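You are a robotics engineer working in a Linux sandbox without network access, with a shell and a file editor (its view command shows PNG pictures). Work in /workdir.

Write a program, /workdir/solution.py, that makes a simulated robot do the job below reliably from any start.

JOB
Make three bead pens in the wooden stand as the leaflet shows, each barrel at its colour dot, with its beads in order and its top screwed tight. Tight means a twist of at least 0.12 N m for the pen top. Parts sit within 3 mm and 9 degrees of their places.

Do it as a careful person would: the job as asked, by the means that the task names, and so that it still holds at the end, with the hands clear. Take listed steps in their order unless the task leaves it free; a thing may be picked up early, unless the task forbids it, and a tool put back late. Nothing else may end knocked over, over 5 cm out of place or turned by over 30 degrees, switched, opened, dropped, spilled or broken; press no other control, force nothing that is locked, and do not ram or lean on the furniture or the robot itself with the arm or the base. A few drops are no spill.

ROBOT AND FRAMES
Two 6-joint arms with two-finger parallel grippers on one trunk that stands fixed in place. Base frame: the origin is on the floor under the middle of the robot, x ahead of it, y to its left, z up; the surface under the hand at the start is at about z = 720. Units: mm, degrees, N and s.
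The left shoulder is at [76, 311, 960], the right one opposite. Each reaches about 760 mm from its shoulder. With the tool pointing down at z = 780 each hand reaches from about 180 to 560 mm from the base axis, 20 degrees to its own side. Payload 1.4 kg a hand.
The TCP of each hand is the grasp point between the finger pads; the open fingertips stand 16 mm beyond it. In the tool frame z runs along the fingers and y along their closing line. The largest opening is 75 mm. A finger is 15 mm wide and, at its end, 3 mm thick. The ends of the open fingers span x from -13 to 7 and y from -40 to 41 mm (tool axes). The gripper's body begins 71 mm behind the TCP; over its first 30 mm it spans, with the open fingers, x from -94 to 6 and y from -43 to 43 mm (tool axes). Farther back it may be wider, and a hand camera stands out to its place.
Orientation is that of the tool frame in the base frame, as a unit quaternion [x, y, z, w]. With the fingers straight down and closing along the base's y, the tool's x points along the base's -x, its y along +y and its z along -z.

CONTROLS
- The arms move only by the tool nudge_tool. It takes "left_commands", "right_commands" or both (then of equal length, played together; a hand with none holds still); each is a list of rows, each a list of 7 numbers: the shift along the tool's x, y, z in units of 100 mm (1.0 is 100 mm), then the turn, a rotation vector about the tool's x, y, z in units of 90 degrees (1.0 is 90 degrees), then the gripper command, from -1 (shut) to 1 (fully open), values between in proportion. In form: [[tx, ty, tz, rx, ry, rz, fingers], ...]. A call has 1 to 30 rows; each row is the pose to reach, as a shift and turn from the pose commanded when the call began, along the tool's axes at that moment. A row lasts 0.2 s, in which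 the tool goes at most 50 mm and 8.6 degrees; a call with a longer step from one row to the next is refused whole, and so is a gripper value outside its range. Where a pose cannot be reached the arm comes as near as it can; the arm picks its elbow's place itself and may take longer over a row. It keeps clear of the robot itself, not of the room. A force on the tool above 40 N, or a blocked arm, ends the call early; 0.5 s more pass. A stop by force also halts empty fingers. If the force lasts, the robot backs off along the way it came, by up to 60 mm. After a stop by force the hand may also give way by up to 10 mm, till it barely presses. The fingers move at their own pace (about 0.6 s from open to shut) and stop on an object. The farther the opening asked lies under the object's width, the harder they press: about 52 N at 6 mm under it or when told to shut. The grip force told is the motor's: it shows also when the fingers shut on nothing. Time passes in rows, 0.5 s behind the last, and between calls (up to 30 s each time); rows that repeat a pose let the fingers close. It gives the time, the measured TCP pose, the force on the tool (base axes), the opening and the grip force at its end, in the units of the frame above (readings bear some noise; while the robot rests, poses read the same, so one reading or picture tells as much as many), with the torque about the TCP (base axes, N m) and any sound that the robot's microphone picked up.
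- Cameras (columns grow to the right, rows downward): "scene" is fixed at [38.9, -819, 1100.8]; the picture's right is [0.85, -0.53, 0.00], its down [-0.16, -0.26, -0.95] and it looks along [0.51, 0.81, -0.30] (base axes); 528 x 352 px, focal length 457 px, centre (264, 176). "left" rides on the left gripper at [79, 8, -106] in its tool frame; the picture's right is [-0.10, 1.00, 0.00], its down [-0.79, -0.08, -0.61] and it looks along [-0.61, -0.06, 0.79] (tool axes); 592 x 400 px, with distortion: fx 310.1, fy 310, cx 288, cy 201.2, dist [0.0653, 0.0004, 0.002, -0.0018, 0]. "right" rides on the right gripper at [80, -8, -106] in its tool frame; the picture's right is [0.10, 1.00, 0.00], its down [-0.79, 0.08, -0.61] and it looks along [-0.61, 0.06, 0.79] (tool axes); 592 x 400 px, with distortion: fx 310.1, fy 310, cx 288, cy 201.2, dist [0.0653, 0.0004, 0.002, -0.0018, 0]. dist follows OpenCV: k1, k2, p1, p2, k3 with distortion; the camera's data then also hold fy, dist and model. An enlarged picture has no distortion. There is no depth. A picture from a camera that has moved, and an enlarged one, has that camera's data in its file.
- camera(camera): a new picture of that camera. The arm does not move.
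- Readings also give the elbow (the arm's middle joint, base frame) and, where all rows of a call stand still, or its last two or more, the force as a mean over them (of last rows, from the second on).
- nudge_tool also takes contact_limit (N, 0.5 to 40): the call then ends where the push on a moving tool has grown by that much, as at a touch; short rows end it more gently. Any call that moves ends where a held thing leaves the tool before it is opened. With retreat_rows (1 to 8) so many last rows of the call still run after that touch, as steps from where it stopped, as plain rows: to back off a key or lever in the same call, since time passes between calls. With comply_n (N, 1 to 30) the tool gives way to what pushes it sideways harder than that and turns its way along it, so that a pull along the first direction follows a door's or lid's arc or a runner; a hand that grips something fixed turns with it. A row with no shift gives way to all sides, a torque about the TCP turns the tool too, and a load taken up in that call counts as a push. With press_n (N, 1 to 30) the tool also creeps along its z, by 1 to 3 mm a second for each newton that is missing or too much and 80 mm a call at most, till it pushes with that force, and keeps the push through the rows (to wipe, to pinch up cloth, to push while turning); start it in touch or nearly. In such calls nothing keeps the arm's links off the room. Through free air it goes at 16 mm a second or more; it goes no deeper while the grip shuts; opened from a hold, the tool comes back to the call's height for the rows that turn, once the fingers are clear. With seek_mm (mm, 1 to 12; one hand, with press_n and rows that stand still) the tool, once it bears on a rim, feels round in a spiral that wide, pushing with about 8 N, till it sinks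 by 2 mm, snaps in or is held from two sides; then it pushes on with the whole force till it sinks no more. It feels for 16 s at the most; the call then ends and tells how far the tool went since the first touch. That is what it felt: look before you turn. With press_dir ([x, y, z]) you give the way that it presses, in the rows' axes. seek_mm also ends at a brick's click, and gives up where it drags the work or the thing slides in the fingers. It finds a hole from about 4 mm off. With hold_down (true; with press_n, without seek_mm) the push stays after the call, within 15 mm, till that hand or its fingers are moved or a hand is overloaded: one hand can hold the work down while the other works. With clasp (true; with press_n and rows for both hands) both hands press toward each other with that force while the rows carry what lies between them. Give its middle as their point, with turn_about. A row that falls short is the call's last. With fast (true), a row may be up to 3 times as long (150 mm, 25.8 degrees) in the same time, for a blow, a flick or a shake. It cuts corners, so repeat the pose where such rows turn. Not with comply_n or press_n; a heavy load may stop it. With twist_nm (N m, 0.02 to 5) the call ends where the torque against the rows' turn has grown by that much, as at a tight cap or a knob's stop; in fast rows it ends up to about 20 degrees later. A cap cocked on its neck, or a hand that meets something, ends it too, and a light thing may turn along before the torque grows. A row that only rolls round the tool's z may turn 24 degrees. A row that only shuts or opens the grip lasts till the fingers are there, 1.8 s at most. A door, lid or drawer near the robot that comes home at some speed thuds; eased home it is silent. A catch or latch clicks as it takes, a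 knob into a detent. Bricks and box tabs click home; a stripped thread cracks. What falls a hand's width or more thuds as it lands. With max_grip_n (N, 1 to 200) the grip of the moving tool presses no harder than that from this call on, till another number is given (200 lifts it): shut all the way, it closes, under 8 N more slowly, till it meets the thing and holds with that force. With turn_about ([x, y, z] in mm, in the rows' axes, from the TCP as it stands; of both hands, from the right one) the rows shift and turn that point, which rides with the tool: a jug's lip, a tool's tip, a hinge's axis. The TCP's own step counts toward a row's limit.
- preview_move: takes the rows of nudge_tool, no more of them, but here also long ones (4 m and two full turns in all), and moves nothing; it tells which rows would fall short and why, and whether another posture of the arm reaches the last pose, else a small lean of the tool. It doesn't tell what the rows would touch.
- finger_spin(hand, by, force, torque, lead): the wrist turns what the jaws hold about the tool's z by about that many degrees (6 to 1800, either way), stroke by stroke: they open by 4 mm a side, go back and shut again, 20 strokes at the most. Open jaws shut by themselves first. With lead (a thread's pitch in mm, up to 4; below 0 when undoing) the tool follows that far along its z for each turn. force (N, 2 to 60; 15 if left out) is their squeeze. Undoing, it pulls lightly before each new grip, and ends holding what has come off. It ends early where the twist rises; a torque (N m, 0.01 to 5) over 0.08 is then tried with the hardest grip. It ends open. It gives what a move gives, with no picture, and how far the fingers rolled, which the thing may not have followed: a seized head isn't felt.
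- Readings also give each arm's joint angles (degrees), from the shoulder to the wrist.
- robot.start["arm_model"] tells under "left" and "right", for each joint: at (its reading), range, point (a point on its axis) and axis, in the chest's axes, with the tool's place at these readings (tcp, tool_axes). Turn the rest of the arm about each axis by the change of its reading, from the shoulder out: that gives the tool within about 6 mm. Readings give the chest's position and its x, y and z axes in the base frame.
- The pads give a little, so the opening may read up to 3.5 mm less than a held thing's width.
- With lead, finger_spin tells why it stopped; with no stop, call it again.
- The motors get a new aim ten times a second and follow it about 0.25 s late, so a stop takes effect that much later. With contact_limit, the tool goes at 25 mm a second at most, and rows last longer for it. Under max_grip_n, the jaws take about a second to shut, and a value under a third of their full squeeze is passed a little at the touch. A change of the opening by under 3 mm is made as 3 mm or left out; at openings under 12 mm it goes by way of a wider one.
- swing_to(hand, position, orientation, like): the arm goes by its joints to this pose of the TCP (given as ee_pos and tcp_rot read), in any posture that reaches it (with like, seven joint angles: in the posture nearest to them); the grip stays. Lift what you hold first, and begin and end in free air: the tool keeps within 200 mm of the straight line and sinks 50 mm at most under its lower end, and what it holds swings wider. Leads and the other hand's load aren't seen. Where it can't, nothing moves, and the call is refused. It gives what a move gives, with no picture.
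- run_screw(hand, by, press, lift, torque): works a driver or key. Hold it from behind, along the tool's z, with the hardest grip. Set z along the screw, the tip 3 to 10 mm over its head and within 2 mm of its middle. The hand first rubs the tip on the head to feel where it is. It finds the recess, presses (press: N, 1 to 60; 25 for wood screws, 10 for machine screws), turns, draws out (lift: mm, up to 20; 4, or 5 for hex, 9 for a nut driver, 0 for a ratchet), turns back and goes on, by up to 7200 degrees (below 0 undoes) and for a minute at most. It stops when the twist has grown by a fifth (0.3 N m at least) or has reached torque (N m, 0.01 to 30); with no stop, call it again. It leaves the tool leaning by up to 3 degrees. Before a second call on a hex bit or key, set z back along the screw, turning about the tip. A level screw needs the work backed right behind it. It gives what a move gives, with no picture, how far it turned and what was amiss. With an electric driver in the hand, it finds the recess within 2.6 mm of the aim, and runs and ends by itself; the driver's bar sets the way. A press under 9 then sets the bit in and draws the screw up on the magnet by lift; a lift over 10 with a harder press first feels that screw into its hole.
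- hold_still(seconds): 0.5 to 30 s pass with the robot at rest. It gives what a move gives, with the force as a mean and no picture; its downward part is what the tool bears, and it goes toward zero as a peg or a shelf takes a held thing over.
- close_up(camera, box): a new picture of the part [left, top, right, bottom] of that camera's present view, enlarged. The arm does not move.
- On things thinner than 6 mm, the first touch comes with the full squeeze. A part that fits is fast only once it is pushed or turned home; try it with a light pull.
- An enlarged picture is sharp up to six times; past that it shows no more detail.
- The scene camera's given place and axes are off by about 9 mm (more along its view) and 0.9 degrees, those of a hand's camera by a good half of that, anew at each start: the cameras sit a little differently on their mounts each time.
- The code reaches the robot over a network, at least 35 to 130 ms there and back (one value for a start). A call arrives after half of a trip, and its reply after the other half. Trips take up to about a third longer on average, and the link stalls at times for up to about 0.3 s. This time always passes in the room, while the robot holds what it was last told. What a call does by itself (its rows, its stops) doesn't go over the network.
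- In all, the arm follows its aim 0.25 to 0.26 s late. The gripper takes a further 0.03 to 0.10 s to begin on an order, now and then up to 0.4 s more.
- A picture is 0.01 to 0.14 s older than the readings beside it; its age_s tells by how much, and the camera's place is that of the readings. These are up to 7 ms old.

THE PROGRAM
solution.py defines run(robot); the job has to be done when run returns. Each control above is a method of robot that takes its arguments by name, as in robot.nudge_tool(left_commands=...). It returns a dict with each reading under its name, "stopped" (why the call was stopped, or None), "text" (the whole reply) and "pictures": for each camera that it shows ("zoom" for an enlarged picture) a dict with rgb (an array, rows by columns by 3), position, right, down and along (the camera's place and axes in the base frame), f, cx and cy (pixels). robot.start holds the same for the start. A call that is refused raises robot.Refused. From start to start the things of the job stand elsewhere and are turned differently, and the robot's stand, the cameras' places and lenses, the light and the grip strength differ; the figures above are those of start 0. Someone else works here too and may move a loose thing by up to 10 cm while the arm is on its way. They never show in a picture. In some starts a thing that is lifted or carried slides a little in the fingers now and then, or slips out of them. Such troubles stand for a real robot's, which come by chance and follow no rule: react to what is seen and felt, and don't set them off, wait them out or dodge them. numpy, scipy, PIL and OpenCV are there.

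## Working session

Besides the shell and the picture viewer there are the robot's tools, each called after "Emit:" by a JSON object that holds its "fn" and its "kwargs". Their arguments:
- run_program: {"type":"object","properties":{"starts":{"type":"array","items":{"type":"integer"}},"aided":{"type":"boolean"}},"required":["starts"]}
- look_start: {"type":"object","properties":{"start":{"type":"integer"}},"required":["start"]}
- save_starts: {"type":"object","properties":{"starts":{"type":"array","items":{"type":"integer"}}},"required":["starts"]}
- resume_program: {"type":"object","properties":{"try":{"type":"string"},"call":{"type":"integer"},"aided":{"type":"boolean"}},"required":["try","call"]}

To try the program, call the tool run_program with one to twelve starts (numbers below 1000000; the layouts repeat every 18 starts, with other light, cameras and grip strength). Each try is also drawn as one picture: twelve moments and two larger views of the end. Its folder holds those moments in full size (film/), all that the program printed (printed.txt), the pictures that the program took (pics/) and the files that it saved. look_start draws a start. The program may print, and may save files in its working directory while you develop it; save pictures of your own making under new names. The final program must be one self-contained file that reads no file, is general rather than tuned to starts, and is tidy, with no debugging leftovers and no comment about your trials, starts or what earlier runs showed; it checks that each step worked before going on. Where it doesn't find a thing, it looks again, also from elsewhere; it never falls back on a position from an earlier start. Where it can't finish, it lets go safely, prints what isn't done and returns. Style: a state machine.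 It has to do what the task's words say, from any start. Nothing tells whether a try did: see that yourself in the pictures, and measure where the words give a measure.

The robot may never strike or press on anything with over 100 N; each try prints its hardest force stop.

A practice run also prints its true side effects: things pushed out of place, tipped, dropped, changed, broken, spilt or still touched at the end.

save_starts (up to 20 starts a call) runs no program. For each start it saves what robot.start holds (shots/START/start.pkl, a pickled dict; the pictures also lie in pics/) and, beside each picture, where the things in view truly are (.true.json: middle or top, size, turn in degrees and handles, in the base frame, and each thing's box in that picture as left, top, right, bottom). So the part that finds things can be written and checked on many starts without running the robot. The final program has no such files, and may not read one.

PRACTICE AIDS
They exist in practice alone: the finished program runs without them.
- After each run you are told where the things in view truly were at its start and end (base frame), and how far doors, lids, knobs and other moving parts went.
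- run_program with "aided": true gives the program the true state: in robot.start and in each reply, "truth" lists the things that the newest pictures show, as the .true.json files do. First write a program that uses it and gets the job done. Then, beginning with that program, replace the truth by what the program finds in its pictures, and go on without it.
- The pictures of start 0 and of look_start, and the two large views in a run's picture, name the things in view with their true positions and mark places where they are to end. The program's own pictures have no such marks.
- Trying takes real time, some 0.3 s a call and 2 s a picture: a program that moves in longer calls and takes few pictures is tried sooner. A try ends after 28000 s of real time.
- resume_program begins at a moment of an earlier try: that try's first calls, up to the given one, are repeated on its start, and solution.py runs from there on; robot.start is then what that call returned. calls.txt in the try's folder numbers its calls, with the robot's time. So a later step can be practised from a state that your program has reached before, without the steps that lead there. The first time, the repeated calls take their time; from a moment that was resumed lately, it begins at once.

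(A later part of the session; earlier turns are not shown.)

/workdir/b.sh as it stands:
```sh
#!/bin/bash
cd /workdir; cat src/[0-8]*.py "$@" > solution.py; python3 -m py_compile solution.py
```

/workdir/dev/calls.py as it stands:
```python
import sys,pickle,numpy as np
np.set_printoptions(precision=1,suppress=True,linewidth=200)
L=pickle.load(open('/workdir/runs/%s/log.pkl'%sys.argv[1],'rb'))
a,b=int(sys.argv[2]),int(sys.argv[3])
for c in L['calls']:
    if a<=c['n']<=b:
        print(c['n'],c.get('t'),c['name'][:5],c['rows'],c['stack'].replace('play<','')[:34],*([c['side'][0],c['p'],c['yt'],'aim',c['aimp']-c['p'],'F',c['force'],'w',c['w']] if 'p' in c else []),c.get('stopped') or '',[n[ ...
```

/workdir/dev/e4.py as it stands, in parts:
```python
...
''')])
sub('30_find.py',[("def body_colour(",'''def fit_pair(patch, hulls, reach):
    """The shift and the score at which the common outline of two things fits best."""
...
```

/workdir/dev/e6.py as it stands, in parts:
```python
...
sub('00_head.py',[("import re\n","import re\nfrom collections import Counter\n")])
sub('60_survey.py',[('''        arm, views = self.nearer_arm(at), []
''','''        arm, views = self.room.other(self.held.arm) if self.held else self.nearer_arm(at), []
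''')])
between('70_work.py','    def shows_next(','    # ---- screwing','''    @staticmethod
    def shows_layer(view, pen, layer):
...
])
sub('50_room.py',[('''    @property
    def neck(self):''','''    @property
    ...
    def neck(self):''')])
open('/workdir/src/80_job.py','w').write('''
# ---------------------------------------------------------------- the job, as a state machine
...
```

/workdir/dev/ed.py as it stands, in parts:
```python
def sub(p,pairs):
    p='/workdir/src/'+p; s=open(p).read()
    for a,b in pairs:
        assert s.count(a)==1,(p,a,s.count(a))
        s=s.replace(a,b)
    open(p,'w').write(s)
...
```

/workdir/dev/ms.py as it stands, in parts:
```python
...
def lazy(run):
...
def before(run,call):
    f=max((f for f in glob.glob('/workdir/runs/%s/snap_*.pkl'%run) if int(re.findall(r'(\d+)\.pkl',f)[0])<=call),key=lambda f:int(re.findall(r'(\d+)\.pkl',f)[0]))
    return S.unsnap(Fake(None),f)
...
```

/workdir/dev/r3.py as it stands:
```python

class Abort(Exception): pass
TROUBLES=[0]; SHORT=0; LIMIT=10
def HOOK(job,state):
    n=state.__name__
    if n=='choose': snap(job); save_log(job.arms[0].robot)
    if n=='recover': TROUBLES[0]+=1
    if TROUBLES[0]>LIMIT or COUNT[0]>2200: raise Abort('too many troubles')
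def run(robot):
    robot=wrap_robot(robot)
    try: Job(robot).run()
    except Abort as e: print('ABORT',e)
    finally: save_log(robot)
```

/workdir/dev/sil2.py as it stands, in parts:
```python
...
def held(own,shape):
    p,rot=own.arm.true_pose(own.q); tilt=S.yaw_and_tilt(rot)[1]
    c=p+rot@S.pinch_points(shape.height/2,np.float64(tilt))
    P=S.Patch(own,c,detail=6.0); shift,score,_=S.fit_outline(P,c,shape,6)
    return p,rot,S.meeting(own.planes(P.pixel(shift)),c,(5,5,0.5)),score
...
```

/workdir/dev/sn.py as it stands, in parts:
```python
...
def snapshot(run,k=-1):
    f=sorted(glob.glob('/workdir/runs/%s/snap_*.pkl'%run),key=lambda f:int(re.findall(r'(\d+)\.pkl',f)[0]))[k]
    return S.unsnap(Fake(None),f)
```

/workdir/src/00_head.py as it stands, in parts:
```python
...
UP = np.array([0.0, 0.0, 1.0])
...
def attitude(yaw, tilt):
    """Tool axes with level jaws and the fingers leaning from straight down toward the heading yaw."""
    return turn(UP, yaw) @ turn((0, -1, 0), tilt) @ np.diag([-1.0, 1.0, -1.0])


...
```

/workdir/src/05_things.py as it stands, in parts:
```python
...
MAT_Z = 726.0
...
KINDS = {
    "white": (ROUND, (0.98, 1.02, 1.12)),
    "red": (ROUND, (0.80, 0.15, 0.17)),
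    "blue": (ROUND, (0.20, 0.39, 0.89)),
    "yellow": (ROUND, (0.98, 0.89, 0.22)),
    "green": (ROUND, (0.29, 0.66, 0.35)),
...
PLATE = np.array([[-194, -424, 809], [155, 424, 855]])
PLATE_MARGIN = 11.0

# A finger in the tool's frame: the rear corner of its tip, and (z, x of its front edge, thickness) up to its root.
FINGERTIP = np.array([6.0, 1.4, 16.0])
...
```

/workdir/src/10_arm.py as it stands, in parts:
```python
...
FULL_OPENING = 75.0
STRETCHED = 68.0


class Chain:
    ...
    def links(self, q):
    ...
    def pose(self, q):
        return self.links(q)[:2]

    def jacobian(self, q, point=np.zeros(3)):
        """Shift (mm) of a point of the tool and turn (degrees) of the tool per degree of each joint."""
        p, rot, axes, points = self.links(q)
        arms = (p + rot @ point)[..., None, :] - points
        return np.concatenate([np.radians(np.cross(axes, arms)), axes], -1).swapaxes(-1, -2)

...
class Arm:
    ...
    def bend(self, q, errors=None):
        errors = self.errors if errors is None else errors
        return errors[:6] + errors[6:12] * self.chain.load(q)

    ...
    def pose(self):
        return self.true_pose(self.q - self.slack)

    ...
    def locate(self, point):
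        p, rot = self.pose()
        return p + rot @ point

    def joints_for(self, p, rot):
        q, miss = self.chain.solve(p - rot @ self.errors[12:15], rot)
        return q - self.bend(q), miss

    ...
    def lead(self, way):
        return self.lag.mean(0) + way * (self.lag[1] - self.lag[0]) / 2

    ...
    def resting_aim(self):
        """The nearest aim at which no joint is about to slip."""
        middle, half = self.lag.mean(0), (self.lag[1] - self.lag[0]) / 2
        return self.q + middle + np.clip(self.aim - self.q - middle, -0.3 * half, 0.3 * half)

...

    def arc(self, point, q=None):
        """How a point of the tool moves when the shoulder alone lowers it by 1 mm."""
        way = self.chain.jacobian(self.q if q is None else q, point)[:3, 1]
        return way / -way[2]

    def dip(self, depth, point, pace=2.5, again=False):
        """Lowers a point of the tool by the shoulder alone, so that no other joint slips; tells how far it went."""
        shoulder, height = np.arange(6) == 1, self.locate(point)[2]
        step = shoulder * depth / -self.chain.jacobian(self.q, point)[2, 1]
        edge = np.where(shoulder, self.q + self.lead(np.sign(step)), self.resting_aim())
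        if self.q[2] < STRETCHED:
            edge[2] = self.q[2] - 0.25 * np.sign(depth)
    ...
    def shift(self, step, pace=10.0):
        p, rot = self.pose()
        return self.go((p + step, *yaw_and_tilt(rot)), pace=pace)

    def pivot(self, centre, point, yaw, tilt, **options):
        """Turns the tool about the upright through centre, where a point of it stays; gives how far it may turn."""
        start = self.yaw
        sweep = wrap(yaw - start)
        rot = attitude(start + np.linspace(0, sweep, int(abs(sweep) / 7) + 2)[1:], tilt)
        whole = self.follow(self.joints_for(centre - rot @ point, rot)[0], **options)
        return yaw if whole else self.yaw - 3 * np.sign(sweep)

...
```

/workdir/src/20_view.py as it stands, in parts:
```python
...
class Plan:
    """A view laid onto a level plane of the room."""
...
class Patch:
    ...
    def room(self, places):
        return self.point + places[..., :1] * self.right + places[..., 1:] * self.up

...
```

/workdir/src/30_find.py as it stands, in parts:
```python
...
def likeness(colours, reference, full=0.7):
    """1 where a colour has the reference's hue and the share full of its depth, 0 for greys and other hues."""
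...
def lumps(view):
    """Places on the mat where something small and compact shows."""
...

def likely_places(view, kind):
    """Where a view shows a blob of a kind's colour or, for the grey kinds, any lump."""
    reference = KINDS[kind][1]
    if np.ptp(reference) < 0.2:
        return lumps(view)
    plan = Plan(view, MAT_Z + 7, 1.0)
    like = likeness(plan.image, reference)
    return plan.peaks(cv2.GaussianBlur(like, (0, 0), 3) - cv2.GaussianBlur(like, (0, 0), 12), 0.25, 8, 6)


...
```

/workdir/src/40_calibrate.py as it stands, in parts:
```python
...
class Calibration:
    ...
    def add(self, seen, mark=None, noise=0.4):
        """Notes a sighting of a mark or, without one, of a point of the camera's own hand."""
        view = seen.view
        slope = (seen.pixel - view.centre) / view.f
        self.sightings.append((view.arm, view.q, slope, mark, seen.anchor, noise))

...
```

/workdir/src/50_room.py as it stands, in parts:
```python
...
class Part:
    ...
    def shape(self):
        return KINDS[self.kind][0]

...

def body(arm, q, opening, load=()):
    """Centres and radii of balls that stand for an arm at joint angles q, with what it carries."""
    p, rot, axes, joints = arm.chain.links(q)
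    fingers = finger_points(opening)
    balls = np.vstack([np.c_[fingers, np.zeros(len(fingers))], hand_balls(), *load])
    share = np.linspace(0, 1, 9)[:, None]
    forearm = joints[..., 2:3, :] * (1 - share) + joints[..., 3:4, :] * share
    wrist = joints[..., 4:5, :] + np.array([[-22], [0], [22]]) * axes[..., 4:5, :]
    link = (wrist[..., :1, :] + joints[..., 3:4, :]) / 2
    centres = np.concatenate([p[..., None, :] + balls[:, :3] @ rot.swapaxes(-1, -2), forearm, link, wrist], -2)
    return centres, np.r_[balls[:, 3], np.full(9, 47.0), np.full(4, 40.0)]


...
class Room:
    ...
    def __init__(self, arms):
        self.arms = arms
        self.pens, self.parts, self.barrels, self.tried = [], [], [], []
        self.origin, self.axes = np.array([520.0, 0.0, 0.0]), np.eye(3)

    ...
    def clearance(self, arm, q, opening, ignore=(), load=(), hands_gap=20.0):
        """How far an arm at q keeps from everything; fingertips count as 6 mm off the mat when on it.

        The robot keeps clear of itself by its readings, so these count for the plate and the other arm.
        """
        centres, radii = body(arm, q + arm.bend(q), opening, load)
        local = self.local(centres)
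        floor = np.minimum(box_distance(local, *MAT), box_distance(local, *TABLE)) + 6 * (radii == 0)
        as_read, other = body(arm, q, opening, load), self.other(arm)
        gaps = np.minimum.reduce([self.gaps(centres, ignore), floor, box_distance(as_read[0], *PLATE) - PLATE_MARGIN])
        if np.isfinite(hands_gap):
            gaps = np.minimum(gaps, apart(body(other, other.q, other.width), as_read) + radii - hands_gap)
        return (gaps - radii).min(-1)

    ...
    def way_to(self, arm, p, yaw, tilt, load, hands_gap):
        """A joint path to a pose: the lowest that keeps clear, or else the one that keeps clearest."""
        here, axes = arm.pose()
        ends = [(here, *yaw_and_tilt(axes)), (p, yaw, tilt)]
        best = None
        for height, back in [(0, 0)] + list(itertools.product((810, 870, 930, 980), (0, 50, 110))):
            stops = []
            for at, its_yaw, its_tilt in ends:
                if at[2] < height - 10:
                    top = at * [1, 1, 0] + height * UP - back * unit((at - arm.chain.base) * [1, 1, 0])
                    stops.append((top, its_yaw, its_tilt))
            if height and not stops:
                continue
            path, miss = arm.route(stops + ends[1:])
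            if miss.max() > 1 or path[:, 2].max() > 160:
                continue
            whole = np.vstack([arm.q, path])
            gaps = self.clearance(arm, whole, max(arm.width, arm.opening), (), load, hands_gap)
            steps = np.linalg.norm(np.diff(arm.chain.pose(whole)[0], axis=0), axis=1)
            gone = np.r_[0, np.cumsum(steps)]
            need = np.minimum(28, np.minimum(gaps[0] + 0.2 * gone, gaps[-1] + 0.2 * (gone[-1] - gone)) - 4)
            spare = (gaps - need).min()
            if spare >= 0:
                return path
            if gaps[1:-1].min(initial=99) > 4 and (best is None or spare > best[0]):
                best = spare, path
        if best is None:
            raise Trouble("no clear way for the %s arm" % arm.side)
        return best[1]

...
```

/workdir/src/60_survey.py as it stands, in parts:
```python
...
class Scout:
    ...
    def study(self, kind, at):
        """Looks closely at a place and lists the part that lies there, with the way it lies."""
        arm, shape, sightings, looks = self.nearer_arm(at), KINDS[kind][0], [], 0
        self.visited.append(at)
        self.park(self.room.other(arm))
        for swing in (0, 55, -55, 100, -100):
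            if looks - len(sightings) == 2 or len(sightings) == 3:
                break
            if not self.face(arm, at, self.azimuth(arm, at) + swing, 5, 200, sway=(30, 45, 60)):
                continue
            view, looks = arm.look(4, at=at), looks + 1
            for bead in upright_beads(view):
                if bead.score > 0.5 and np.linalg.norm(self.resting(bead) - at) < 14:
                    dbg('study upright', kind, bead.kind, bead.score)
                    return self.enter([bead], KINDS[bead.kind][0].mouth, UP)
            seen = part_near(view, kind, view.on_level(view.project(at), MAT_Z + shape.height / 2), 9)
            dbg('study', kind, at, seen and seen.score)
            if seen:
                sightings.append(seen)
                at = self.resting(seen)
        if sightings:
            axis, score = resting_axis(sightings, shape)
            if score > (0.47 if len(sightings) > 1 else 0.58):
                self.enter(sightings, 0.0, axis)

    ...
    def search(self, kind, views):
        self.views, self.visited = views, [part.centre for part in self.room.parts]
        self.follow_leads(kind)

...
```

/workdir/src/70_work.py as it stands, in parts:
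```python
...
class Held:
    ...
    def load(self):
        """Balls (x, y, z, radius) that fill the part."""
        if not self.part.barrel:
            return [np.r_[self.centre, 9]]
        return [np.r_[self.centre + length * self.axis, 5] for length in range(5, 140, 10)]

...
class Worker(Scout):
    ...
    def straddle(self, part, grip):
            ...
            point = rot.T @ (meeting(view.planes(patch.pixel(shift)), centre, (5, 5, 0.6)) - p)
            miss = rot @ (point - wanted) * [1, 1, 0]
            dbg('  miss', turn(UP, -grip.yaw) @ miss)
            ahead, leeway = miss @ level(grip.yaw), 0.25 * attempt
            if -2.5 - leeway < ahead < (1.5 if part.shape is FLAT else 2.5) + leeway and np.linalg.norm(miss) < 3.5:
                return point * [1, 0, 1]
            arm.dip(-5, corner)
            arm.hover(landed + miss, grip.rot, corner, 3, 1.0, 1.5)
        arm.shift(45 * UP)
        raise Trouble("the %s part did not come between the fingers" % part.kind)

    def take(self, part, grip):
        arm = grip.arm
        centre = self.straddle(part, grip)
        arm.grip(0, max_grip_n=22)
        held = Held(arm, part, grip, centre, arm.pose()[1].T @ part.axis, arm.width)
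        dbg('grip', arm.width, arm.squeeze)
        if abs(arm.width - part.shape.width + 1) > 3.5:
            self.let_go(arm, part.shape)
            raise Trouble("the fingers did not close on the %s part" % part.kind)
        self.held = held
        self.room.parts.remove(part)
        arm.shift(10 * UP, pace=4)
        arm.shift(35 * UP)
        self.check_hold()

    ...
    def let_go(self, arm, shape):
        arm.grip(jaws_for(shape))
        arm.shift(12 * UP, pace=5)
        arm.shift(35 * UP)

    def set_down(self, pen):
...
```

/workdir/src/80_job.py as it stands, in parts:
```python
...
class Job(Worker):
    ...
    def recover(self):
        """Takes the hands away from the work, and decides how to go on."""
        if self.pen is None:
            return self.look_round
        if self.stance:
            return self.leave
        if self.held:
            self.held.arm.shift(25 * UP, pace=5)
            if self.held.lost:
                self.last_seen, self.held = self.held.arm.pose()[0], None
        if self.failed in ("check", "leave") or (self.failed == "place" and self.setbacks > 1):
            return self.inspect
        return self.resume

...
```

```bash
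cd /workdir/dev; python3 calls.py 039_start75 359 447 | cut -c1-200; cat truth.py | head -30; grep -i "blue" ../runs/039_start75/printed.txt | head; ls ../runs/039_start75
```

```text
359 None close 0 look<has_layer<check<run<run  
360 585.8 nudge 16 follow<travel<park<fetch l [253.4 409.8 962.6] [20.1  5.5] aim [-6.  -1.3 -0.1] F [3.3 0.7 0.3] w 27.5  
361 590.3 nudge 19 follow<travel<reach_for<fetch r [ 172.3 -227.6  782.3] [  5.7 -34.2] aim [-1.7  0.7 -1.3] F [-2.1 -0.9  1.1] w 26.5  
362 591.4 hold_ 0 rest<look<reach_for<fetch<run r [ 171.9 -227.7  782.3] [  5.7 -34.3] aim [-1.4  0.9 -1.3] F [-2.2 -1.3  0.6] w 26.5  
363 None close 0 look<reach_for<fetch<run<run  
364 593.4 nudge 5 follow<go<straddle<take r [ 169.1 -228.3  756.2] [  5.7 -34.5] aim [-2.9  2.6 -3.6] F [-0.3  0.4  1.7] w 26.5  
365 595.2 nudge 6 follow<go<hover<straddle r [ 181.6 -223.9  751.1] [  5.7 -36.9] aim [  3.1   4.5 -10.8] F [-2.1 -3.4  6.7] w 26.2  
366 597.0 nudge 6 trim<settle<hover<straddle r [ 185.  -222.4  742.5] [  5.7 -35.8] aim [ 0.6  2.3 -3.7] F [-1.5 -0.5  1.9] w 26.5  
367 598.9 nudge 6 trim<settle<hover<straddle r [ 185.1 -222.5  742.5] [  5.5 -35.8] aim [-0.8  2.7 -2.7] F [-0.2  0.4  2.3] w 26.5  
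368 600.9 nudge 6 trim<settle<hover<straddle r [ 184.9 -222.2  742.3] [  5.4 -35.8] aim [-0.9  3.2 -2.4] F [0.2 0.6 0.3] w 26.5  
369 602.2 nudge 3 trim<settle<hover<straddle r [ 184.7 -222.1  742.3] [  5.4 -35.8] aim [-0.5  2.2 -2.5] F [ 0.1 -0.2  0.9] w 26.5  
370 603.4 nudge 3 trim<settle<hover<straddle r [ 184.7 -222.1  742.3] [  5.4 -35.8] aim [-0.4  2.4 -2.6] F [ 0.9 -0.2  1.1] w 26.5  
371 604.7 nudge 3 trim<settle<hover<straddle r [ 184.7 -222.1  742.3] [  5.4 -35.8] aim [-0.4  2.4 -2.6] F [ 2.3 -0.6  0.6] w 26.5  
372 605.9 nudge 3 trim<settle<hover<straddle r [ 184.7 -222.   742.3] [  5.4 -35.8] aim [-0.4  2.3 -2.6] F [-0.6 -0.7  1.6] w 26.5  
373 607.2 nudge 3 trim<settle<hover<straddle r [ 184.7 -222.   742.2] [  5.4 -35.8] aim [-0.3  2.4 -2.5] F [-1.4 -0.6  1.5] w 26.5  
374 608.4 nudge 3 trim<settle<hover<straddle r [ 184.7 -222.   742.2] [  5.4 -35.8] aim [-0.3  2.4 -2.5] F [0.  0.5 1.4] w 26.5  
375 609.7 nudge 3 trim<settle<hover<straddle r [ 184.4 -222.1  742.3] [  5.4 -35.8] aim [-0.   2.5 -2.6] F [2.6 0.7 1.1] w 26.5  
376 610.9 nudge 3 trim<settle<hover<straddle r [ 184.3 -222.   742.2] [  5.5 -35.9] aim [ 0.1  2.5 -2.6] F [1.9 0.2 1.3] w 26.5  
377 612.1 nudge 3 trim<settle<hover<straddle r [ 184.3 -222.   742.2] [  5.5 -35.9] aim [ 0.2  2.5 -2.6] F [2.5 1.1 2. ] w 26.5  
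378 613.4 nudge 3 trim<settle<hover<straddle r [ 184.2 -222.   742.2] [  5.4 -35.9] aim [ 0.2  2.5 -2.5] F [1.9 0.7 1.6] w 26.5  
379 614.6 nudge 3 trim<settle<hover<straddle r [ 184.2 -222.   742.2] [  5.5 -35.9] aim [ 0.2  2.7 -2.6] F [ 1.2 -0.9  0.1] w 26.5  
380 616.3 nudge 5 dip<touch_down<straddle<take r [ 183.8 -222.   741.5] [  5.5 -36.6] aim [-13.2  -2.8  -8.9] F [ 1.4 -0.5 14.3] w 26.2  
381 617.5 nudge 3 dip<touch_down<straddle<take r [ 181.9 -222.3  743.2] [  5.5 -37.7] aim [-16.5  -4.3 -13.2] F [ 2.5 -0.5 17.4] w 26.2  
382 618.6 hold_ 0 rest<look<straddle<take<fetch r [ 181.7 -222.3  743.2] [  5.5 -37.8] aim [-16.4  -4.3 -13.2] F [ 1.9 -1.6 17. ] w 26.2  
383 None close 0 look<straddle<take<fetch<run  
384 620.2 nudge 4 dip<straddle<take<fetch r [ 188.6 -219.9  748.3] [  5.5 -35.6] aim [4.3 3.  1.4] F [ 1.4  0.6 -2.3] w 26.5  
385 621.9 nudge 5 follow<go<hover<straddle r [ 170.6 -225.9  745.5] [  5.5 -35.1] aim [3.  1.4 0.3] F [ 1.1  0.7 -2.1] w 26.5  
386 623.1 nudge 3 trim<settle<hover<straddle r [ 173.7 -223.3  746. ] [  5.2 -34.4] aim [-0.8 -0.6 -0.8] F [ 0.3 -0.2 -0.5] w 26.5  
387 624.4 nudge 3 trim<settle<hover<straddle r [ 170.6 -225.5  745.4] [  5.4 -35.2] aim [2.1 2.1 0. ] F [-0.5  0.7 -0.1] w 26.5  
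388 626.2 nudge 6 dip<touch_down<straddle<take r [ 163.2 -227.5  744.2] [  5.3 -38.1] aim [-13.6  -4.3 -10.1] F [ 3.  -1.8 15.7] w 26.2  
389 627.5 nudge 3 dip<touch_down<straddle<take r [ 162.2 -226.8  746.8] [  5.2 -39.7] aim [-18.9  -7.3 -15.2] F [ 3.9 -2.1 21.9] w 25.8  
390 628.6 hold_ 0 rest<look<straddle<take<fetch r [ 162.1 -226.6  746.8] [  5.2 -39.7] aim [-18.8  -7.5 -15.2] F [ 4.1 -2.7 22. ] w 25.8  
391 None close 0 look<straddle<take<fetch<run  
392 630.2 nudge 4 dip<straddle<take<fetch r [ 171.  -223.5  751.8] [  5.2 -37. ] aim [4.2 2.3 1.3] F [ 1.  -0.2 -1.6] w 26.5  
393 632.1 nudge 6 trim<settle<hover<straddle r [ 171.2 -224.1  748.9] [  5.4 -36.3] aim [3.1 1.7 0.1] F [-0.3 -1.1 -0.9] w 26.5  
394 633.3 nudge 3 trim<settle<hover<straddle r [ 171.1 -223.8  749.3] [  5.7 -36.3] aim [2.8 1.  0.4] F [-1.4 -1.8  0.6] w 26.5  
395 634.5 nudge 3 trim<settle<hover<straddle r [ 171.  -224.5  749.8] [  5.8 -36.4] aim [2.5 1.3 0.1] F [-0.1 -0.1 -0.5] w 26.5  
396 636.8 nudge 8 dip<touch_down<straddle<take r [ 161.1 -227.   749.4] [  5.7 -41.1] aim [-17.8  -7.3 -14.1] F [ 4.2 -1.5 20.6] w 26.2  
397 638.0 nudge 3 dip<touch_down<straddle<take r [ 160.7 -226.9  750.6] [  5.8 -42.2] aim [-24.   -9.7 -17.8] F [ 6.7 -1.8 26.2] w 26.2  
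398 None close 0 look<straddle<take<fetch<run  
399 639.7 nudge 4 dip<straddle<take<fetch r [ 170.  -223.7  757.1] [  5.8 -39.6] aim [2.2 1.3 0.7] F [ 1.4  0.8 -1.8] w 26.5  
400 641.6 nudge 6 trim<settle<hover<straddle r [ 169.4 -225.7  755. ] [  6.  -38.7] aim [ 0.1 -0.4 -1. ] F [ 0.7 -1.5 -0.1] w 26.5  
401 643.4 nudge 6 trim<settle<hover<straddle r [ 168.4 -226.6  753.4] [  6.  -38.2] aim [ 2.3  1.7 -0.6] F [-1.7 -0.7  0.7] w 26.5  
402 644.6 nudge 3 trim<settle<hover<straddle r [ 171.5 -223.7  752.3] [  5.6 -37.3] aim [-0.8 -0.8  1.1] F [-1.  -0.6  1.1] w 26.5  
403 645.9 nudge 3 trim<settle<hover<straddle r [ 165.9 -227.1  754.8] [  5.9 -37.9] aim [ 4.8  2.9 -1.5] F [-1.1 -1.1  0.9] w 26.5  
404 647.1 nudge 3 trim<settle<hover<straddle r [ 171.4 -225.1  752.1] [  5.9 -36.3] aim [-4.3 -0.4  2.3] F [ 1.1 -0.4  1.8] w 26.5  
405 648.4 nudge 3 trim<settle<hover<straddle r [ 169.4 -225.4  753.3] [  5.4 -36.4] aim [-0.1  0.8 -0.1] F [-1.9 -1.3  1.2] w 26.5  
406 651.0 nudge 10 dip<touch_down<straddle<take r [ 155.9 -228.7  752. ] [  5.1 -42.6] aim [-22.4  -8.6 -14.4] F [ 6.7 -1.  22.1] w 26.2  
407 652.3 nudge 3 dip<touch_down<straddle<take r [ 154.  -229.2  752.4] [  5.  -44.1] aim [-27.4 -10.6 -17. ] F [ 8.7 -1.7 27.5] w 26.2  
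408 None close 0 look<straddle<take<fetch<run  
409 653.9 nudge 4 dip<straddle<take<fetch r [ 162.5 -226.2  758.5] [  5.1 -41.3] aim [3.3 1.2 1.7] F [ 2.1  0.7 -2.5] w 26.5  
410 655.7 nudge 6 trim<settle<hover<straddle r [ 167.  -226.8  755.6] [  5.5 -39.8] aim [3.4 0.3 1. ] F [-0.1 -0.4 -1.5] w 26.5  
411 657.6 nudge 6 trim<settle<hover<straddle r [ 169.3 -226.4  754.9] [  5.3 -38.8] aim [1.9 1.1 2.3] F [ 1.1  0.3 -1.9] w 26.5  
412 659.6 nudge 6 trim<settle<hover<straddle r [ 168.8 -226.3  757.3] [  5.  -38.2] aim [ 1.4  1.3 -0.6] F [-1.  -0.5  0.6] w 26.5  
413 661.4 nudge 6 trim<settle<hover<straddle r [ 169.1 -225.4  757.2] [  4.8 -37.7] aim [ 0.4  0.2 -2.2] F [ 0.7  0.3 -0.2] w 26.5  
414 663.1 nudge 7 follow<go<shift<straddle r [ 167.9 -226.1  792.1] [  4.5 -37.3] aim [-1.4 -0.6 13.5] F [ 1.7  0.3 -2.1] w 26.5  ["right hand out of reach, approached as far as the arm can: row 5 (ro
415 663.9 swing 0 resync<follow<go<shift r [ 167.8 -226.   792.2] [  4.6 -37.3] aim [-0.6  0.7  0.3] F [1.8 0.7 0. ] w 26.5  
416 666.5 nudge 7 follow<travel<face<study r [ 205.6 -202.3  856.8] [ 27.8 -24.4] aim [ 4.  -0.3  2.9] F [ 0.9 -0.2 -1.5] w 26.5  
417 667.6 hold_ 0 rest<look<study<look_near<look_aga r [ 205.7 -202.4  856.9] [ 27.9 -24.4] aim [ 3.9 -0.2  2.9] F [-1.4 -0.3 -0.6] w 26.5  
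418 None close 0 look<study<look_near<look_again<ru  
419 671.3 nudge 11 follow<travel<face<study r [ 201.7 -242.9  795.3] [-19.7 -25.5] aim [-2.1  2.8 -2.6] F [ 0.2 -0.3  1.5] w 26.5  
420 672.4 hold_ 0 rest<look<study<look_near<look_aga r [ 201.7 -242.9  795.2] [-19.8 -25.5] aim [-2.1  2.7 -2.5] F [-0.1  0.   0.7] w 26.5  
421 None close 0 look<study<look_near<look_again<ru  
422 675.4 nudge 8 follow<travel<face<study r [ 209.  -280.9  807.6] [-49.2 -39.5] aim [2.  1.1 1.6] F [-1.9  0.5  0.8] w 26.5  
423 676.5 hold_ 0 rest<look<study<look_near<look_aga r [ 209.1 -280.9  807.6] [-49.2 -39.5] aim [1.9 1.2 1.6] F [-1.5  0.3  1.4] w 26.5  
424 None close 0 look<study<look_near<look_again<ru  
425 682.6 nudge 13 follow<travel<reach_for<fetch r [ 167.3 -226.5  781.7] [  5.  -35.2] aim [-3.1 -3.5 -3.5] F [ 0.5 -0.4  0.6] w 26.5  
426 683.8 hold_ 0 rest<look<reach_for<fetch<run r [ 167.2 -226.6  781.7] [  5.1 -35.3] aim [-3.  -3.4 -3.5] F [0.4 0.6 1.5] w 26.5  
427 None close 0 look<reach_for<fetch<run<run  
428 685.7 nudge 5 follow<go<straddle<take r [ 168.5 -226.1  755.4] [  5.1 -35. ] aim [ 3.2  1.2 -3.1] F [-1.5 -0.2  1.5] w 26.5  
429 687.6 nudge 6 follow<go<hover<straddle r [ 187.2 -219.3  742. ] [  5.1 -34.9] aim [-1.2  0.4 -1.2] F [-2.  -1.4  2.2] w 26.5  
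430 689.0 nudge 4 dip<touch_down<straddle<take r [ 184.7 -220.1  741.2] [  5.1 -36.2] aim [-9.5 -3.2 -6.6] F [2.1 0.2 8.2] w 26.2  
431 690.2 nudge 3 dip<touch_down<straddle<take r [ 184.  -219.6  741.4] [  5.  -36.6] aim [-13.9  -5.6  -9.5] F [ 2.  -1.9 14.4] w 26.2  
432 691.4 hold_ 0 rest<look<straddle<take<fetch r [ 183.9 -219.4  741.4] [  5.  -36.7] aim [-13.8  -5.7  -9.5] F [ 2.3 -2.2 14.3] w 26.2  
433 None close 0 look<straddle<take<fetch<run  
434 693.0 nudge 4 dip<straddle<take<fetch r [ 190.  -217.3  746.4] [  5.  -34.9] aim [4.8 1.3 2.9] F [ 1.7  0.3 -2.5] w 26.5  
435 694.7 nudge 5 follow<go<hover<straddle r [ 172.1 -225.   744.8] [  5.3 -35.7] aim [4.6 0.2 1. ] F [ 2.5  1.2 -2.2] w 26.5  
436 695.9 nudge 3 trim<settle<hover<straddle r [ 176.8 -222.9  744.5] [  5.3 -34.8] aim [-1.1 -1.1  0.7] F [-0.3 -0.2  0.1] w 26.5  
437 697.2 nudge 3 trim<settle<hover<straddle r [ 175.6 -223.   745.4] [  5.2 -35.2] aim [ 1.1 -0.2 -0.6] F [-0.4  0.1 -0.1] w 26.5  
438 699.0 nudge 6 dip<touch_down<straddle<take r [ 168.6 -224.9  742.7] [  5.3 -37.3] aim [-12.7  -5.4  -7.8] F [ 2.8 -0.1 12.2] w 26.2  
439 700.3 nudge 3 dip<touch_down<straddle<take r [ 166.8 -225.3  744.8] [  5.3 -38.9] aim [-16.9  -7.1 -12.6] F [ 3.1 -0.3 18.8] w 26.2  
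440 701.4 hold_ 0 rest<look<straddle<take<fetch r [ 166.8 -225.3  744.9] [  5.3 -38.9] aim [-16.9  -7.2 -12.6] F [ 3.3 -0.5 18.6] w 26.2  
441 None close 0 look<straddle<take<fetch<run  
442 702.8 nudge 3 grip<take<fetch<run r [ 167.9 -224.8  746. ] [  5.2 -38.8] aim [-1.7 -1.3 -0.9] F [3.  0.9 2.7] w 14.3  
443 704.4 nudge 5 follow<go<shift<take r [ 166.4 -225.2  755.5] [  5.1 -38.5] aim [1.2 1.2 4.9] F [ 1.2  0.5 -1.3] w 13.9  
444 706.0 nudge 6 follow<go<shift<take r [ 166.3 -225.   785.8] [  4.9 -38.1] aim [-1.6 -0.   9.3] F [ 2.1  0.7 -1.8] w 13.9  ["right hand out of reach, approached as far as the arm can: row 4 (row 4:
445 706.9 swing 0 resync<follow<go<shift r [ 165.6 -225.2  786.6] [  4.8 -38.3] aim [1.1 1.  0.1] F [ 1.9  0.  -1.5] w 13.9  
446 729.5 nudge 8 follow<go<shift<recover r [ 166.1 -225.   790.8] [  4.8 -38.1] aim [ 0.8  0.6 25. ] F [ 0.5  0.7 -2.5] w 13.9  ["right hand out of reach, approached as far as the arm can: row 2 (row
447 730.4 swing 0 resync<follow<go<shift r [ 165.8 -225.   791. ] [  4.8 -38.2] aim [0.7 0.7 0.6] F [-0.9  0.2  0.7] w 13.9  
import sys,pickle,numpy as np
# usage: truth.py RUN call name
L=pickle.load(open('/workdir/runs/%s/log.pkl'%sys.argv[1],'rb')); n=int(sys.argv[2])
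last={}
for c in L['calls']:
    if c['n']<=n and c.get('truth'):
        for t in c['truth']:
            if sys.argv[3] in t['name']: print(c['n'],t['name'],t['centre'],t.get('tilt'),t.get('yaw')) if c['n']>n-int(sys.argv[4]) else 0
Trouble: the blue part did not come between the fingers
calls.txt
dbg.txt
film
film.png
log.pkl
pics
printed.txt
snap_118.pkl
snap_150.pkl
snap_188.pkl
snap_217.pkl
snap_312.pkl
snap_359.pkl
snap_424.pkl
solution.py
```

```bash
cd /workdir/runs; for r in 035_start39 038_start57 037_start3; do echo $r; grep -A14 "grip blue" $r/dbg.txt | cut -c1-150 | head -40; done; cat 03[5-9]*/dbg.txt | grep -E "grip [a-z]+ (True|False)" | python3 -c "
import sys,re,numpy as np
s=set()
for l in sys.stdin:
    m=re.search(r'grip (\w+) (\w+) (\w+) \[(.*?)\] (\S+) (\S+) (\S+) (\S+)',l); p=np.array(m[4].split(),float); r=np.hypot(p[0]-76,p[1]-(311 if m[3]=='left' else -311))
    if r<190: s.add((int(r),m[1],m[2],m[3],int(p[0]),int(p[1]),m[6],m[8]))
for x in sorted(s): print(x)
"
```

```text
035_start39
038_start57
037_start3
(118, 'blue', 'False', 'right', 160, -228, '-35', '81.85')
(120, 'blue', 'False', 'right', 162, -227, '-35', '91.94')
(148, 'green', 'False', 'right', 186, -410, '-20', '28.90')
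(160, 'green', 'False', 'right', 235, -298, '-10', '27.24')
(168, 'pink', 'False', 'right', 241, -279, '-15', '26.96')
(171, 'pink', 'False', 'right', 196, -189, '-20', '71.86')
(172, 'pink', 'False', 'right', 197, -188, '-20', '68.55')
(173, 'pink', 'False', 'right', 197, -187, '-25', '70.56')
(174, 'pink', 'False', 'right', 197, -185, '-20', '69.95')
(176, 'green', 'False', 'right', 250, -283, '-10', '66.95')
(176, 'green', 'False', 'right', 250, -283, '-10', '66.98')
(176, 'green', 'False', 'right', 250, -283, '-10', '67.14')
(176, 'green', 'False', 'right', 250, -283, '-10', '67.26')
(176, 'green', 'False', 'right', 250, -283, '-10', '67.43')
(176, 'green', 'False', 'right', 250, -282, '-10', '68.83')
(177, 'green', 'False', 'right', 251, -283, '-10', '67.17')
(177, 'green', 'False', 'right', 251, -283, '-10', '67.30')grep: 037_start3/dbg.txt: No such file or directory
```

```bash
cd /workdir; ls shots | tr '\n' ' '; python3 - <<'E'
import json,glob,os,collections
for d in sorted(glob.glob('shots/*'),key=lambda d:int(d.split('/')[1])):
    T={}
    for f in glob.glob(d+'/**/*.true.json',recursive=True):
        j=json.load(open(f)); j=j if isinstance(j,list) else j.get('things',j)
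        for t in j: T[t['name']]=t
    near=[(t['name'],t['centre'],t.get('tilt')) for t in T.values() if ('bead' in t['name'] or 'top' in t['name']) and t['centre'][0]<250]
    if near: print(d,near)
E
```

```text
0 1 10 11 12 13 14 15 16 17 2 3 4 5 6 7 8 9 shots/4 [('round bead', [242.0, -294.0, 727.0], 0)]
shots/5 [('pen top', [247.0, 125.0, 727.0], 0)]
shots/6 [('round bead', [238.0, -286.0, 727.0], 76)]
```

```bash
cd /workdir; python3 - <<'E'
import pickle,glob,numpy as np,sys
for r in sorted(glob.glob('runs/03[5-9]*')):
    try: L=pickle.load(open(r+'/log.pkl','rb'))
    except Exception as e: continue
    S={}
    for c in L['calls'][:110]:
        for t in c.get('truth') or []:
            if ('bead' in t['name'] or 'top' in t['name']) and t['centre'][0]<255: S[tuple(np.round(np.array(t['centre'][:2])/10).astype(int))]=(t['name'],t['centre'],t.get('tilt'),c['n'])
    n=int(r.split('start')[1])
    if S: print(r,n%18,list(S.values()))
E
```

```text
runs/035_start38 2 [('faceted bead', [240.0, -282.0, 728.0], 129, 110), ('pen top', [248.0, 78.0, 726.0], 90, 110)]
runs/035_start39 3 [('faceted bead', [239.0, -265.0, 733.0], 0, 110), ('pen top', [214.0, -42.0, 733.0], 0, 79), ('round bead', [196.0, -408.0, 727.0], 0, 37), ('round bead', [171.0, -226.0, 727.0], 104, 29)]
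runs/035_start41 5 [('pen top', [247.0, 125.0, 727.0], 0, 110)]
runs/035_start42 6 [('round bead', [238.0, -286.0, 727.0], 76, 73)]
runs/035_start47 11 [('faceted bead', [197.0, -189.0, 728.0], 51, 110), ('round bead', [237.0, -127.0, 733.0], 0, 110), ('pen top', [227.0, 108.0, 733.0], 0, 110)]
runs/035_start49 13 [('round bead', [237.0, -54.0, 733.0], 0, 110), ('pen top', [198.0, 186.0, 727.0], 0, 110)]
runs/038_start57 3 [('pen top', [214.0, -42.0, 733.0], 0, 110), ('faceted bead', [239.0, -265.0, 733.0], 0, 58), ('round bead', [196.0, -408.0, 727.0], 0, 46), ('round bead', [171.0, -226.0, 727.0], 104, 81)]
runs/038_start58 4 [('pen top', [240.0, 53.0, 727.0], 0, 110), ('round bead', [242.0, -294.0, 727.0], 0, 42)]
runs/038_start59 5 [('pen top', [247.0, 125.0, 727.0], 0, 110)]
runs/038_start65 11 [('faceted bead', [197.0, -189.0, 728.0], 51, 110), ('round bead', [237.0, -127.0, 733.0], 0, 110), ('pen top', [227.0, 108.0, 733.0], 0, 110)]
runs/038_start67 13 [('round bead', [237.0, -54.0, 733.0], 0, 110), ('pen top', [198.0, 186.0, 727.0], 0, 110)]
runs/039_start75 3 [('faceted bead', [239.0, -265.0, 733.0], 0, 110), ('round bead', [171.0, -226.0, 727.0], 104, 110), ('round bead', [196.0, -408.0, 727.0], 0, 110), ('pen top', [214.0, -42.0, 733.0], 0, 61)]
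runs/039_start76 4 [('pen top', [240.0, 53.0, 727.0], 0, 110), ('round bead', [242.0, -294.0, 727.0], 0, 42)]
runs/039_start78 6 [('round bead', [238.0, -286.0, 727.0], 76, 77)]
runs/039_start83 11 [('round bead', [237.0, -127.0, 733.0], 0, 110), ('pen top', [227.0, 108.0, 733.0], 0, 110), ('faceted bead', [197.0, -189.0, 728.0], 51, 76)]
runs/039_start85 13 [('round bead', [237.0, -54.0, 733.0], 0, 110), ('pen top', [198.0, 186.0, 727.0], 0, 110)]
```

```bash
cd /workdir/dev; cat > e1.py <<'E'
from ed import *
sub('05_things.py',[('''PLATE_MARGIN = 11.0
''','''PLATE_MARGIN = 11.0
BEFORE_PLATE = 205.0
''')])
sub('10_arm.py',[('''STRETCHED = 68.0
''','''STRETCHED = 68.0
UNDER_SHOULDER = 135.0
'''),
('''    def arc(self, point, q=None):
        """How a point of the tool moves when the shoulder alone lowers it by 1 mm."""
        way = self.chain.jacobian(self.q if q is None else q, point)[:3, 1]
        return way / -way[2]

    def dip(self, depth, point, pace=2.5, again=False):
        """Lowers a point of the tool by the shoulder alone, so that no other joint slips; tells how far it went."""
        shoulder, height = np.arange(6) == 1, self.locate(point)[2]
        step = shoulder * depth / -self.chain.jacobian(self.q, point)[2, 1]
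        edge = np.where(shoulder, self.q + self.lead(np.sign(step)), self.resting_aim())
''','''    def descent(self, point, q):
        """The joint steps that lower a point of the tool by 1 mm.

        The shoulder alone does it, so that no other joint slips, unless the point is almost under it.
        """
        jac, step = self.chain.jacobian(q, point), np.zeros(6)
        if abs(np.degrees(jac[2, 1])) > UNDER_SHOULDER:
            step[1] = -1 / jac[2, 1]
        else:
            step[1:4] = np.linalg.lstsq(jac[:, 1:4], -np.eye(6)[2], rcond=None)[0]
        return step

    def arc(self, point, q=None):
        """How a point of the tool moves in a dip by 1 mm."""
        q = self.q if q is None else q
        return self.chain.jacobian(q, point)[:3] @ self.descent(point, q)

    def dip(self, depth, point, pace=2.5, again=False):
        """Lowers a point of the tool; tells how far it went."""
        step, height = depth * self.descent(point, self.q), self.locate(point)[2]
        edge = np.where(step != 0, self.q + self.lead(np.sign(step)), self.resting_aim())
'''),
('''    def pivot(self''','''    def rise(self, height):
        """Lifts the hand, and draws it forward where the plate is in its way."""
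        return self.shift([np.clip(BEFORE_PLATE - self.pose()[0][0], 0, height), 0, height])

    def pivot(self''')])
sub('50_room.py',[('''def body(arm, q, opening, load=()):
    """Centres and radii of balls that stand for an arm at joint angles q, with what it carries."""
    p, rot, axes, joints = arm.chain.links(q)
''','''def body(arm, q, opening, load=(), shift=np.zeros(3)):
    """Centres and radii of balls that stand for an arm at joint angles q, with what it carries."""
    p, rot, axes, joints = arm.chain.links(q)
    p = p + rot @ shift
'''),
("body(arm, q + arm.bend(q), opening, load)","body(arm, q + arm.bend(q), opening, load, arm.errors[12:15])"),
('''                    stops.append((top, its_yaw, its_tilt))
''','''                    top[0] = max(top[0], BEFORE_PLATE)
                    stops.append((top, its_yaw, its_tilt))
'''),
("        self.pens, self.parts, self.barrels, self.tried = [], [], [], []\n","        self.pens, self.parts, self.barrels = [], [], []\n        self.tried, self.empty_grips = [], []\n")])
sub('60_survey.py',[('''        self.visited.append(at)
''','''        self.visited.append(at)
        if sum(np.linalg.norm(at - old) < 8 for old in self.room.empty_grips) > 1:
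            return
'''),
("            if score > (0.47 if len(sightings) > 1 else 0.58):\n","            if score > (0.5 if is_grey(kind) else 0.62) + 0.08 * (len(sightings) == 1):\n")])
sub('30_find.py',[('''    reference = KINDS[kind][1]
    if np.ptp(reference) < 0.2:
        return lumps(view)
    plan = Plan(view, MAT_Z + 7, 1.0)
    like = likeness(plan.image, reference)
''','''    if is_grey(kind):
        return lumps(view)
    plan = Plan(view, MAT_Z + 7, 1.0)
    like = likeness(plan.image, KINDS[kind][1])
'''),('''def likely_places(view''','''def is_grey(kind):
    return np.ptp(KINDS[kind][1]) < 0.2


def likely_places(view''')])
sub('70_work.py',[("        arm.shift(45 * UP)\n","        arm.rise(45)\n"),
('''        if abs(arm.width - part.shape.width + 1) > 3.5:
''','''        if abs(arm.width - part.shape.width + 1) > 3.5:
            self.room.empty_grips += [part.centre] * (arm.width < 3)
'''),
('''        arm.shift(10 * UP, pace=4)
        arm.shift(35 * UP)
''','''        arm.shift(10 * UP, pace=4)
        arm.rise(35)
'''),('''        arm.shift(12 * UP, pace=5)
        arm.shift(35 * UP)
''','''        arm.shift(12 * UP, pace=5)
        arm.rise(35)
''')])
sub('80_job.py',[("self.held.arm.shift(25 * UP, pace=5)","self.held.arm.rise(25, pace=5)")])
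sub('10_arm.py',[("def rise(self, height):","def rise(self, height, pace=10.0):"),(", 0, height])",", 0, height], pace)")])
E
python3 e1.py; cat stu.py; python3 stu.py 2>&1 | tail -30
```

```text
import sys,pickle,glob,re,numpy as np
for d in sorted(glob.glob('/workdir/runs/03[5-9]_*')):
    try: L=pickle.load(open(d+'/log.pkl','rb')); D=open(d+'/dbg.txt').read().split('\n')
    except Exception: continue
    T={c['n']:c.get('truth') for c in L['calls']}
    if not any(T.values()): continue
    done=set()
    for i,l in enumerate(D):
        if '  axis' in l and 'study' in D[i-1]:
            m=re.match(r'\s*(\d+) study (\w+) \[(.*?)\]',D[i-1]); n=int(m[1]); at=np.array(m[3].split(),float)
            near=[t for t in T.get(n) or [] if ('bead' in t['name'] or 'top' in t['name']) and np.linalg.norm(np.array(t['centre'])-at)<24]
            a=re.search(r'axis \[(.*?)\] (\S+) (\S+)',l); key=(m[2],tuple(np.round(at[:2]/20)))
            k=1+('study '+m[2] in D[i-2])+('study '+m[2] in D[i-2] and 'study '+m[2] in D[i-3])
            if key in done: continue
            done.add(key)
            print('%s %s %s %s z%.1f n%d'%('R' if near else 'F',a[2],a[3],m[2],float(a[1].split(',')[2]),k),d[-2:],at[:2].round().astype(int))
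R 0.39 0.00 black z0.0 n3 83 [221 115]
R 0.41 -0.14 black z1.0 n3 83 [275   8]
F 0.47 -0.02 top z0.0 n3 83 [ 376 -164]
F 0.44 -0.02 top z0.0 n3 83 [ 387 -132]
F 0.43 0.00 top z0.0 n3 83 [ 383 -208]
R 0.77 0.17 pink z0.6 n3 83 [282  -2]
R 0.64 0.00 top z1.0 n3 83 [272  14]
R 0.63 0.00 top z1.0 n3 83 [224 112]
R 0.58 0.00 top z1.0 n3 83 [284 130]
F 0.40 -0.01 top z0.0 n3 83 [ 387 -178]
F 0.39 -0.00 top z0.0 n3 83 [ 386 -119]
R 0.58 0.00 top z1.0 n3 85 [300 150]
F 0.58 0.00 top z1.0 n3 85 [294  64]
R 0.69 0.00 top z1.0 n3 85 [205 187]
F 0.54 0.00 top z1.0 n3 86 [ 347 -151]
R 0.59 0.00 top z1.0 n3 86 [318  46]
R 0.61 0.00 top z0.0 n3 86 [291 -66]
R 0.60 0.00 top z0.0 n3 86 [287 -69]
R 0.64 0.00 top z0.0 n3 86 [288 -73]
R 0.58 -0.04 top z0.0 n3 86 [344 -45]
F 0.65 0.00 top z1.0 n3 87 [404 -68]
R 0.60 -0.11 top z-1.0 n3 87 [428  86]
F 0.57 0.00 top z1.0 n3 87 [474  56]
R 0.67 -0.02 top z0.0 n3 87 [523 -90]
R 0.62 0.00 top z1.0 n3 87 [436 111]
F 0.42 -0.01 green z0.2 n3 88 [ 436 -424]
F 0.52 -0.20 gold z1.0 n3 88 [ 436 -405]
F 0.65 0.00 top z1.0 n3 88 [ 417 -208]
R 0.64 0.00 top z0.0 n3 88 [331 -73]
F 0.61 0.00 top z1.0 n3 88 [ 368 -122]
```

```bash
cd /workdir; python3 - <<'E'
import pickle,numpy as np
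for r,pts in (('85',[(294,64)]),('86',[(347,-151)]),('87',[(404,-68),(474,56)]),('88',[(417,-208),(368,-122)])):
    L=pickle.load(open('runs/039_start%s/log.pkl'%r,'rb'))
    S={tuple(t['centre']) for c in L['calls'][:200] for t in c.get('truth') or [] if 'top' in t['name']}
    print(r,pts,S)
E
cd dev; python3 stu.py | awk '{print $1,$4,$2}' | sort -k2,2 -k1,1 -k3,3n | awk '{k=$1" "$2; a[k]=a[k]" "$3} END{for(k in a) print k,a[k]}' | sort -k2,2 | cut -c1-260
```

```text
85 [(294, 64)] {(292.0, 149.0, 733.0), (198.0, 186.0, 727.0)}
86 [(347, -151)] {(318.0, 46.0, 733.0), (292.0, -71.0, 726.0)}
87 [(404, -68), (474, 56)] {(421.0, 86.0, 733.0)}
88 [(417, -208), (368, -122)] {(345.0, -73.0, 726.0)}
F black  0.40
R black  0.38 0.39 0.39 0.41 0.43
F blue  0.41 0.42 0.44
R blue  0.89 0.90
F gold  0.52
F green  0.42 0.42 0.42 0.43
R green  0.71 0.75
R pink  0.70 0.75 0.77 0.79 0.80 0.84 0.86
F purple  0.54
F top  0.32 0.36 0.36 0.38 0.38 0.39 0.39 0.39 0.40 0.40 0.41 0.41 0.42 0.42 0.42 0.43 0.43 0.43 0.44 0.44 0.45 0.46 0.47 0.52 0.54 0.55 0.56 0.56 0.57 0.57 0.58 0.58 0.58 0.58 0.59 0.59 0.59 0.59 0.60 0.60 0.60 0.60 0.60 0.60 0.61 0.61 0.61 0.61 0.61 0.62 0.6
R top  0.44 0.54 0.55 0.55 0.56 0.57 0.57 0.57 0.57 0.57 0.57 0.58 0.58 0.58 0.58 0.58 0.58 0.58 0.59 0.59 0.59 0.60 0.60 0.60 0.60 0.60 0.60 0.61 0.61 0.61 0.61 0.61 0.61 0.62 0.62 0.62 0.62 0.62 0.62 0.62 0.62 0.63 0.63 0.64 0.64 0.64 0.64 0.64 0.64 0.64 0.6
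F white  0.28 0.30 0.41 0.42 0.42
R white  0.53
```

```bash
cd /workdir; ./b.sh dev/hooks.py dev/r3.py; cd dev; python3 lint.py 2>&1 | tail -20; cat > t2.py <<'E'
from ms import *
L,V,view=lazy('039_start75'); j=before('039_start75',430); arm=j.arms[1]
for n in (428,447):
    c=[c for c in L['calls'] if c['n']==n][0]; arm.q=c['q']; arm.width=arm.opening=14
    print(arm.pose()[0],np.round(arm.descent(S.HEEL,arm.q),3).tolist(),arm.arc(S.HEEL))
    path=j.room.way_to(arm,np.array([452.6,-204,780]),88,-35,[np.array([0,0,10,9.])],20)
    print(arm.chain.pose(path)[0].round(), j.room.clearance(arm,path,14))
arm.q=arm.joints_for(np.array([350,-200,740.]),S.attitude(10,15))[0]; print(arm.descent(S.HEEL,arm.q),arm.arc(S.HEEL))
j=snapshot('039_start78'); print(j.held)
E
python3 t2.py; grep -n -B8 "no place to put" ../runs/039_start78/dbg.txt | head -14 | cut -c1-150
```

```text
unused ['SHORT', 'time', 'DBG', 'ARMS', 'show', 'io', 'FULL', 'tell'] ['show', 'tell', 'persistent_id', 'persistent_load']
attrs never read []
local unused save_log ['robot']
local unused STATE ['v']
local unused HOOK ['job', 'state']
[ 168.8 -226.4  755.2] [0.0, 0.218, -0.033, -0.185, 0.0, 0.0] [-0. -0. -1.]
302- 555 low green 0.80 [ 0.2 -0.5] 3.00
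303- 555   miss [-14.2   4.7   0. ]
304- 563 low green 0.77 [0.1 0.6] 0.54
305- 563   miss [ 7.8 -2.   0. ]
306- 568 low green 0.71 [0.2 0.7] 0.43
307- 568   miss [ 2.3 -0.7  0. ]
308- 569 grip 13.90 20.60
309- 571 STATE move purple green 817.30
310: 571 TROUBLE no place to put the green part down
311- 571 STATE recover purple green 817.30
312- 572 STATE resume purple green 821.60
313- 572 STATE move purple green 821.60
314: 572 TROUBLE no place to put the green part down
315- 572 STATE recover purple green 821.60Traceback (most recent call last):
  File "/workdir/dev/t2.py", line 6, in <module>
    path=j.room.way_to(arm,np.array([452.6,-204,780]),88,-35,[np.array([0,0,10,9.])],20)
  File "/tmp/S_6113.py", line 1425, in way_to
    raise Trouble("no clear way for the %s arm" % arm.side)
S.Trouble: no clear way for the right arm
```

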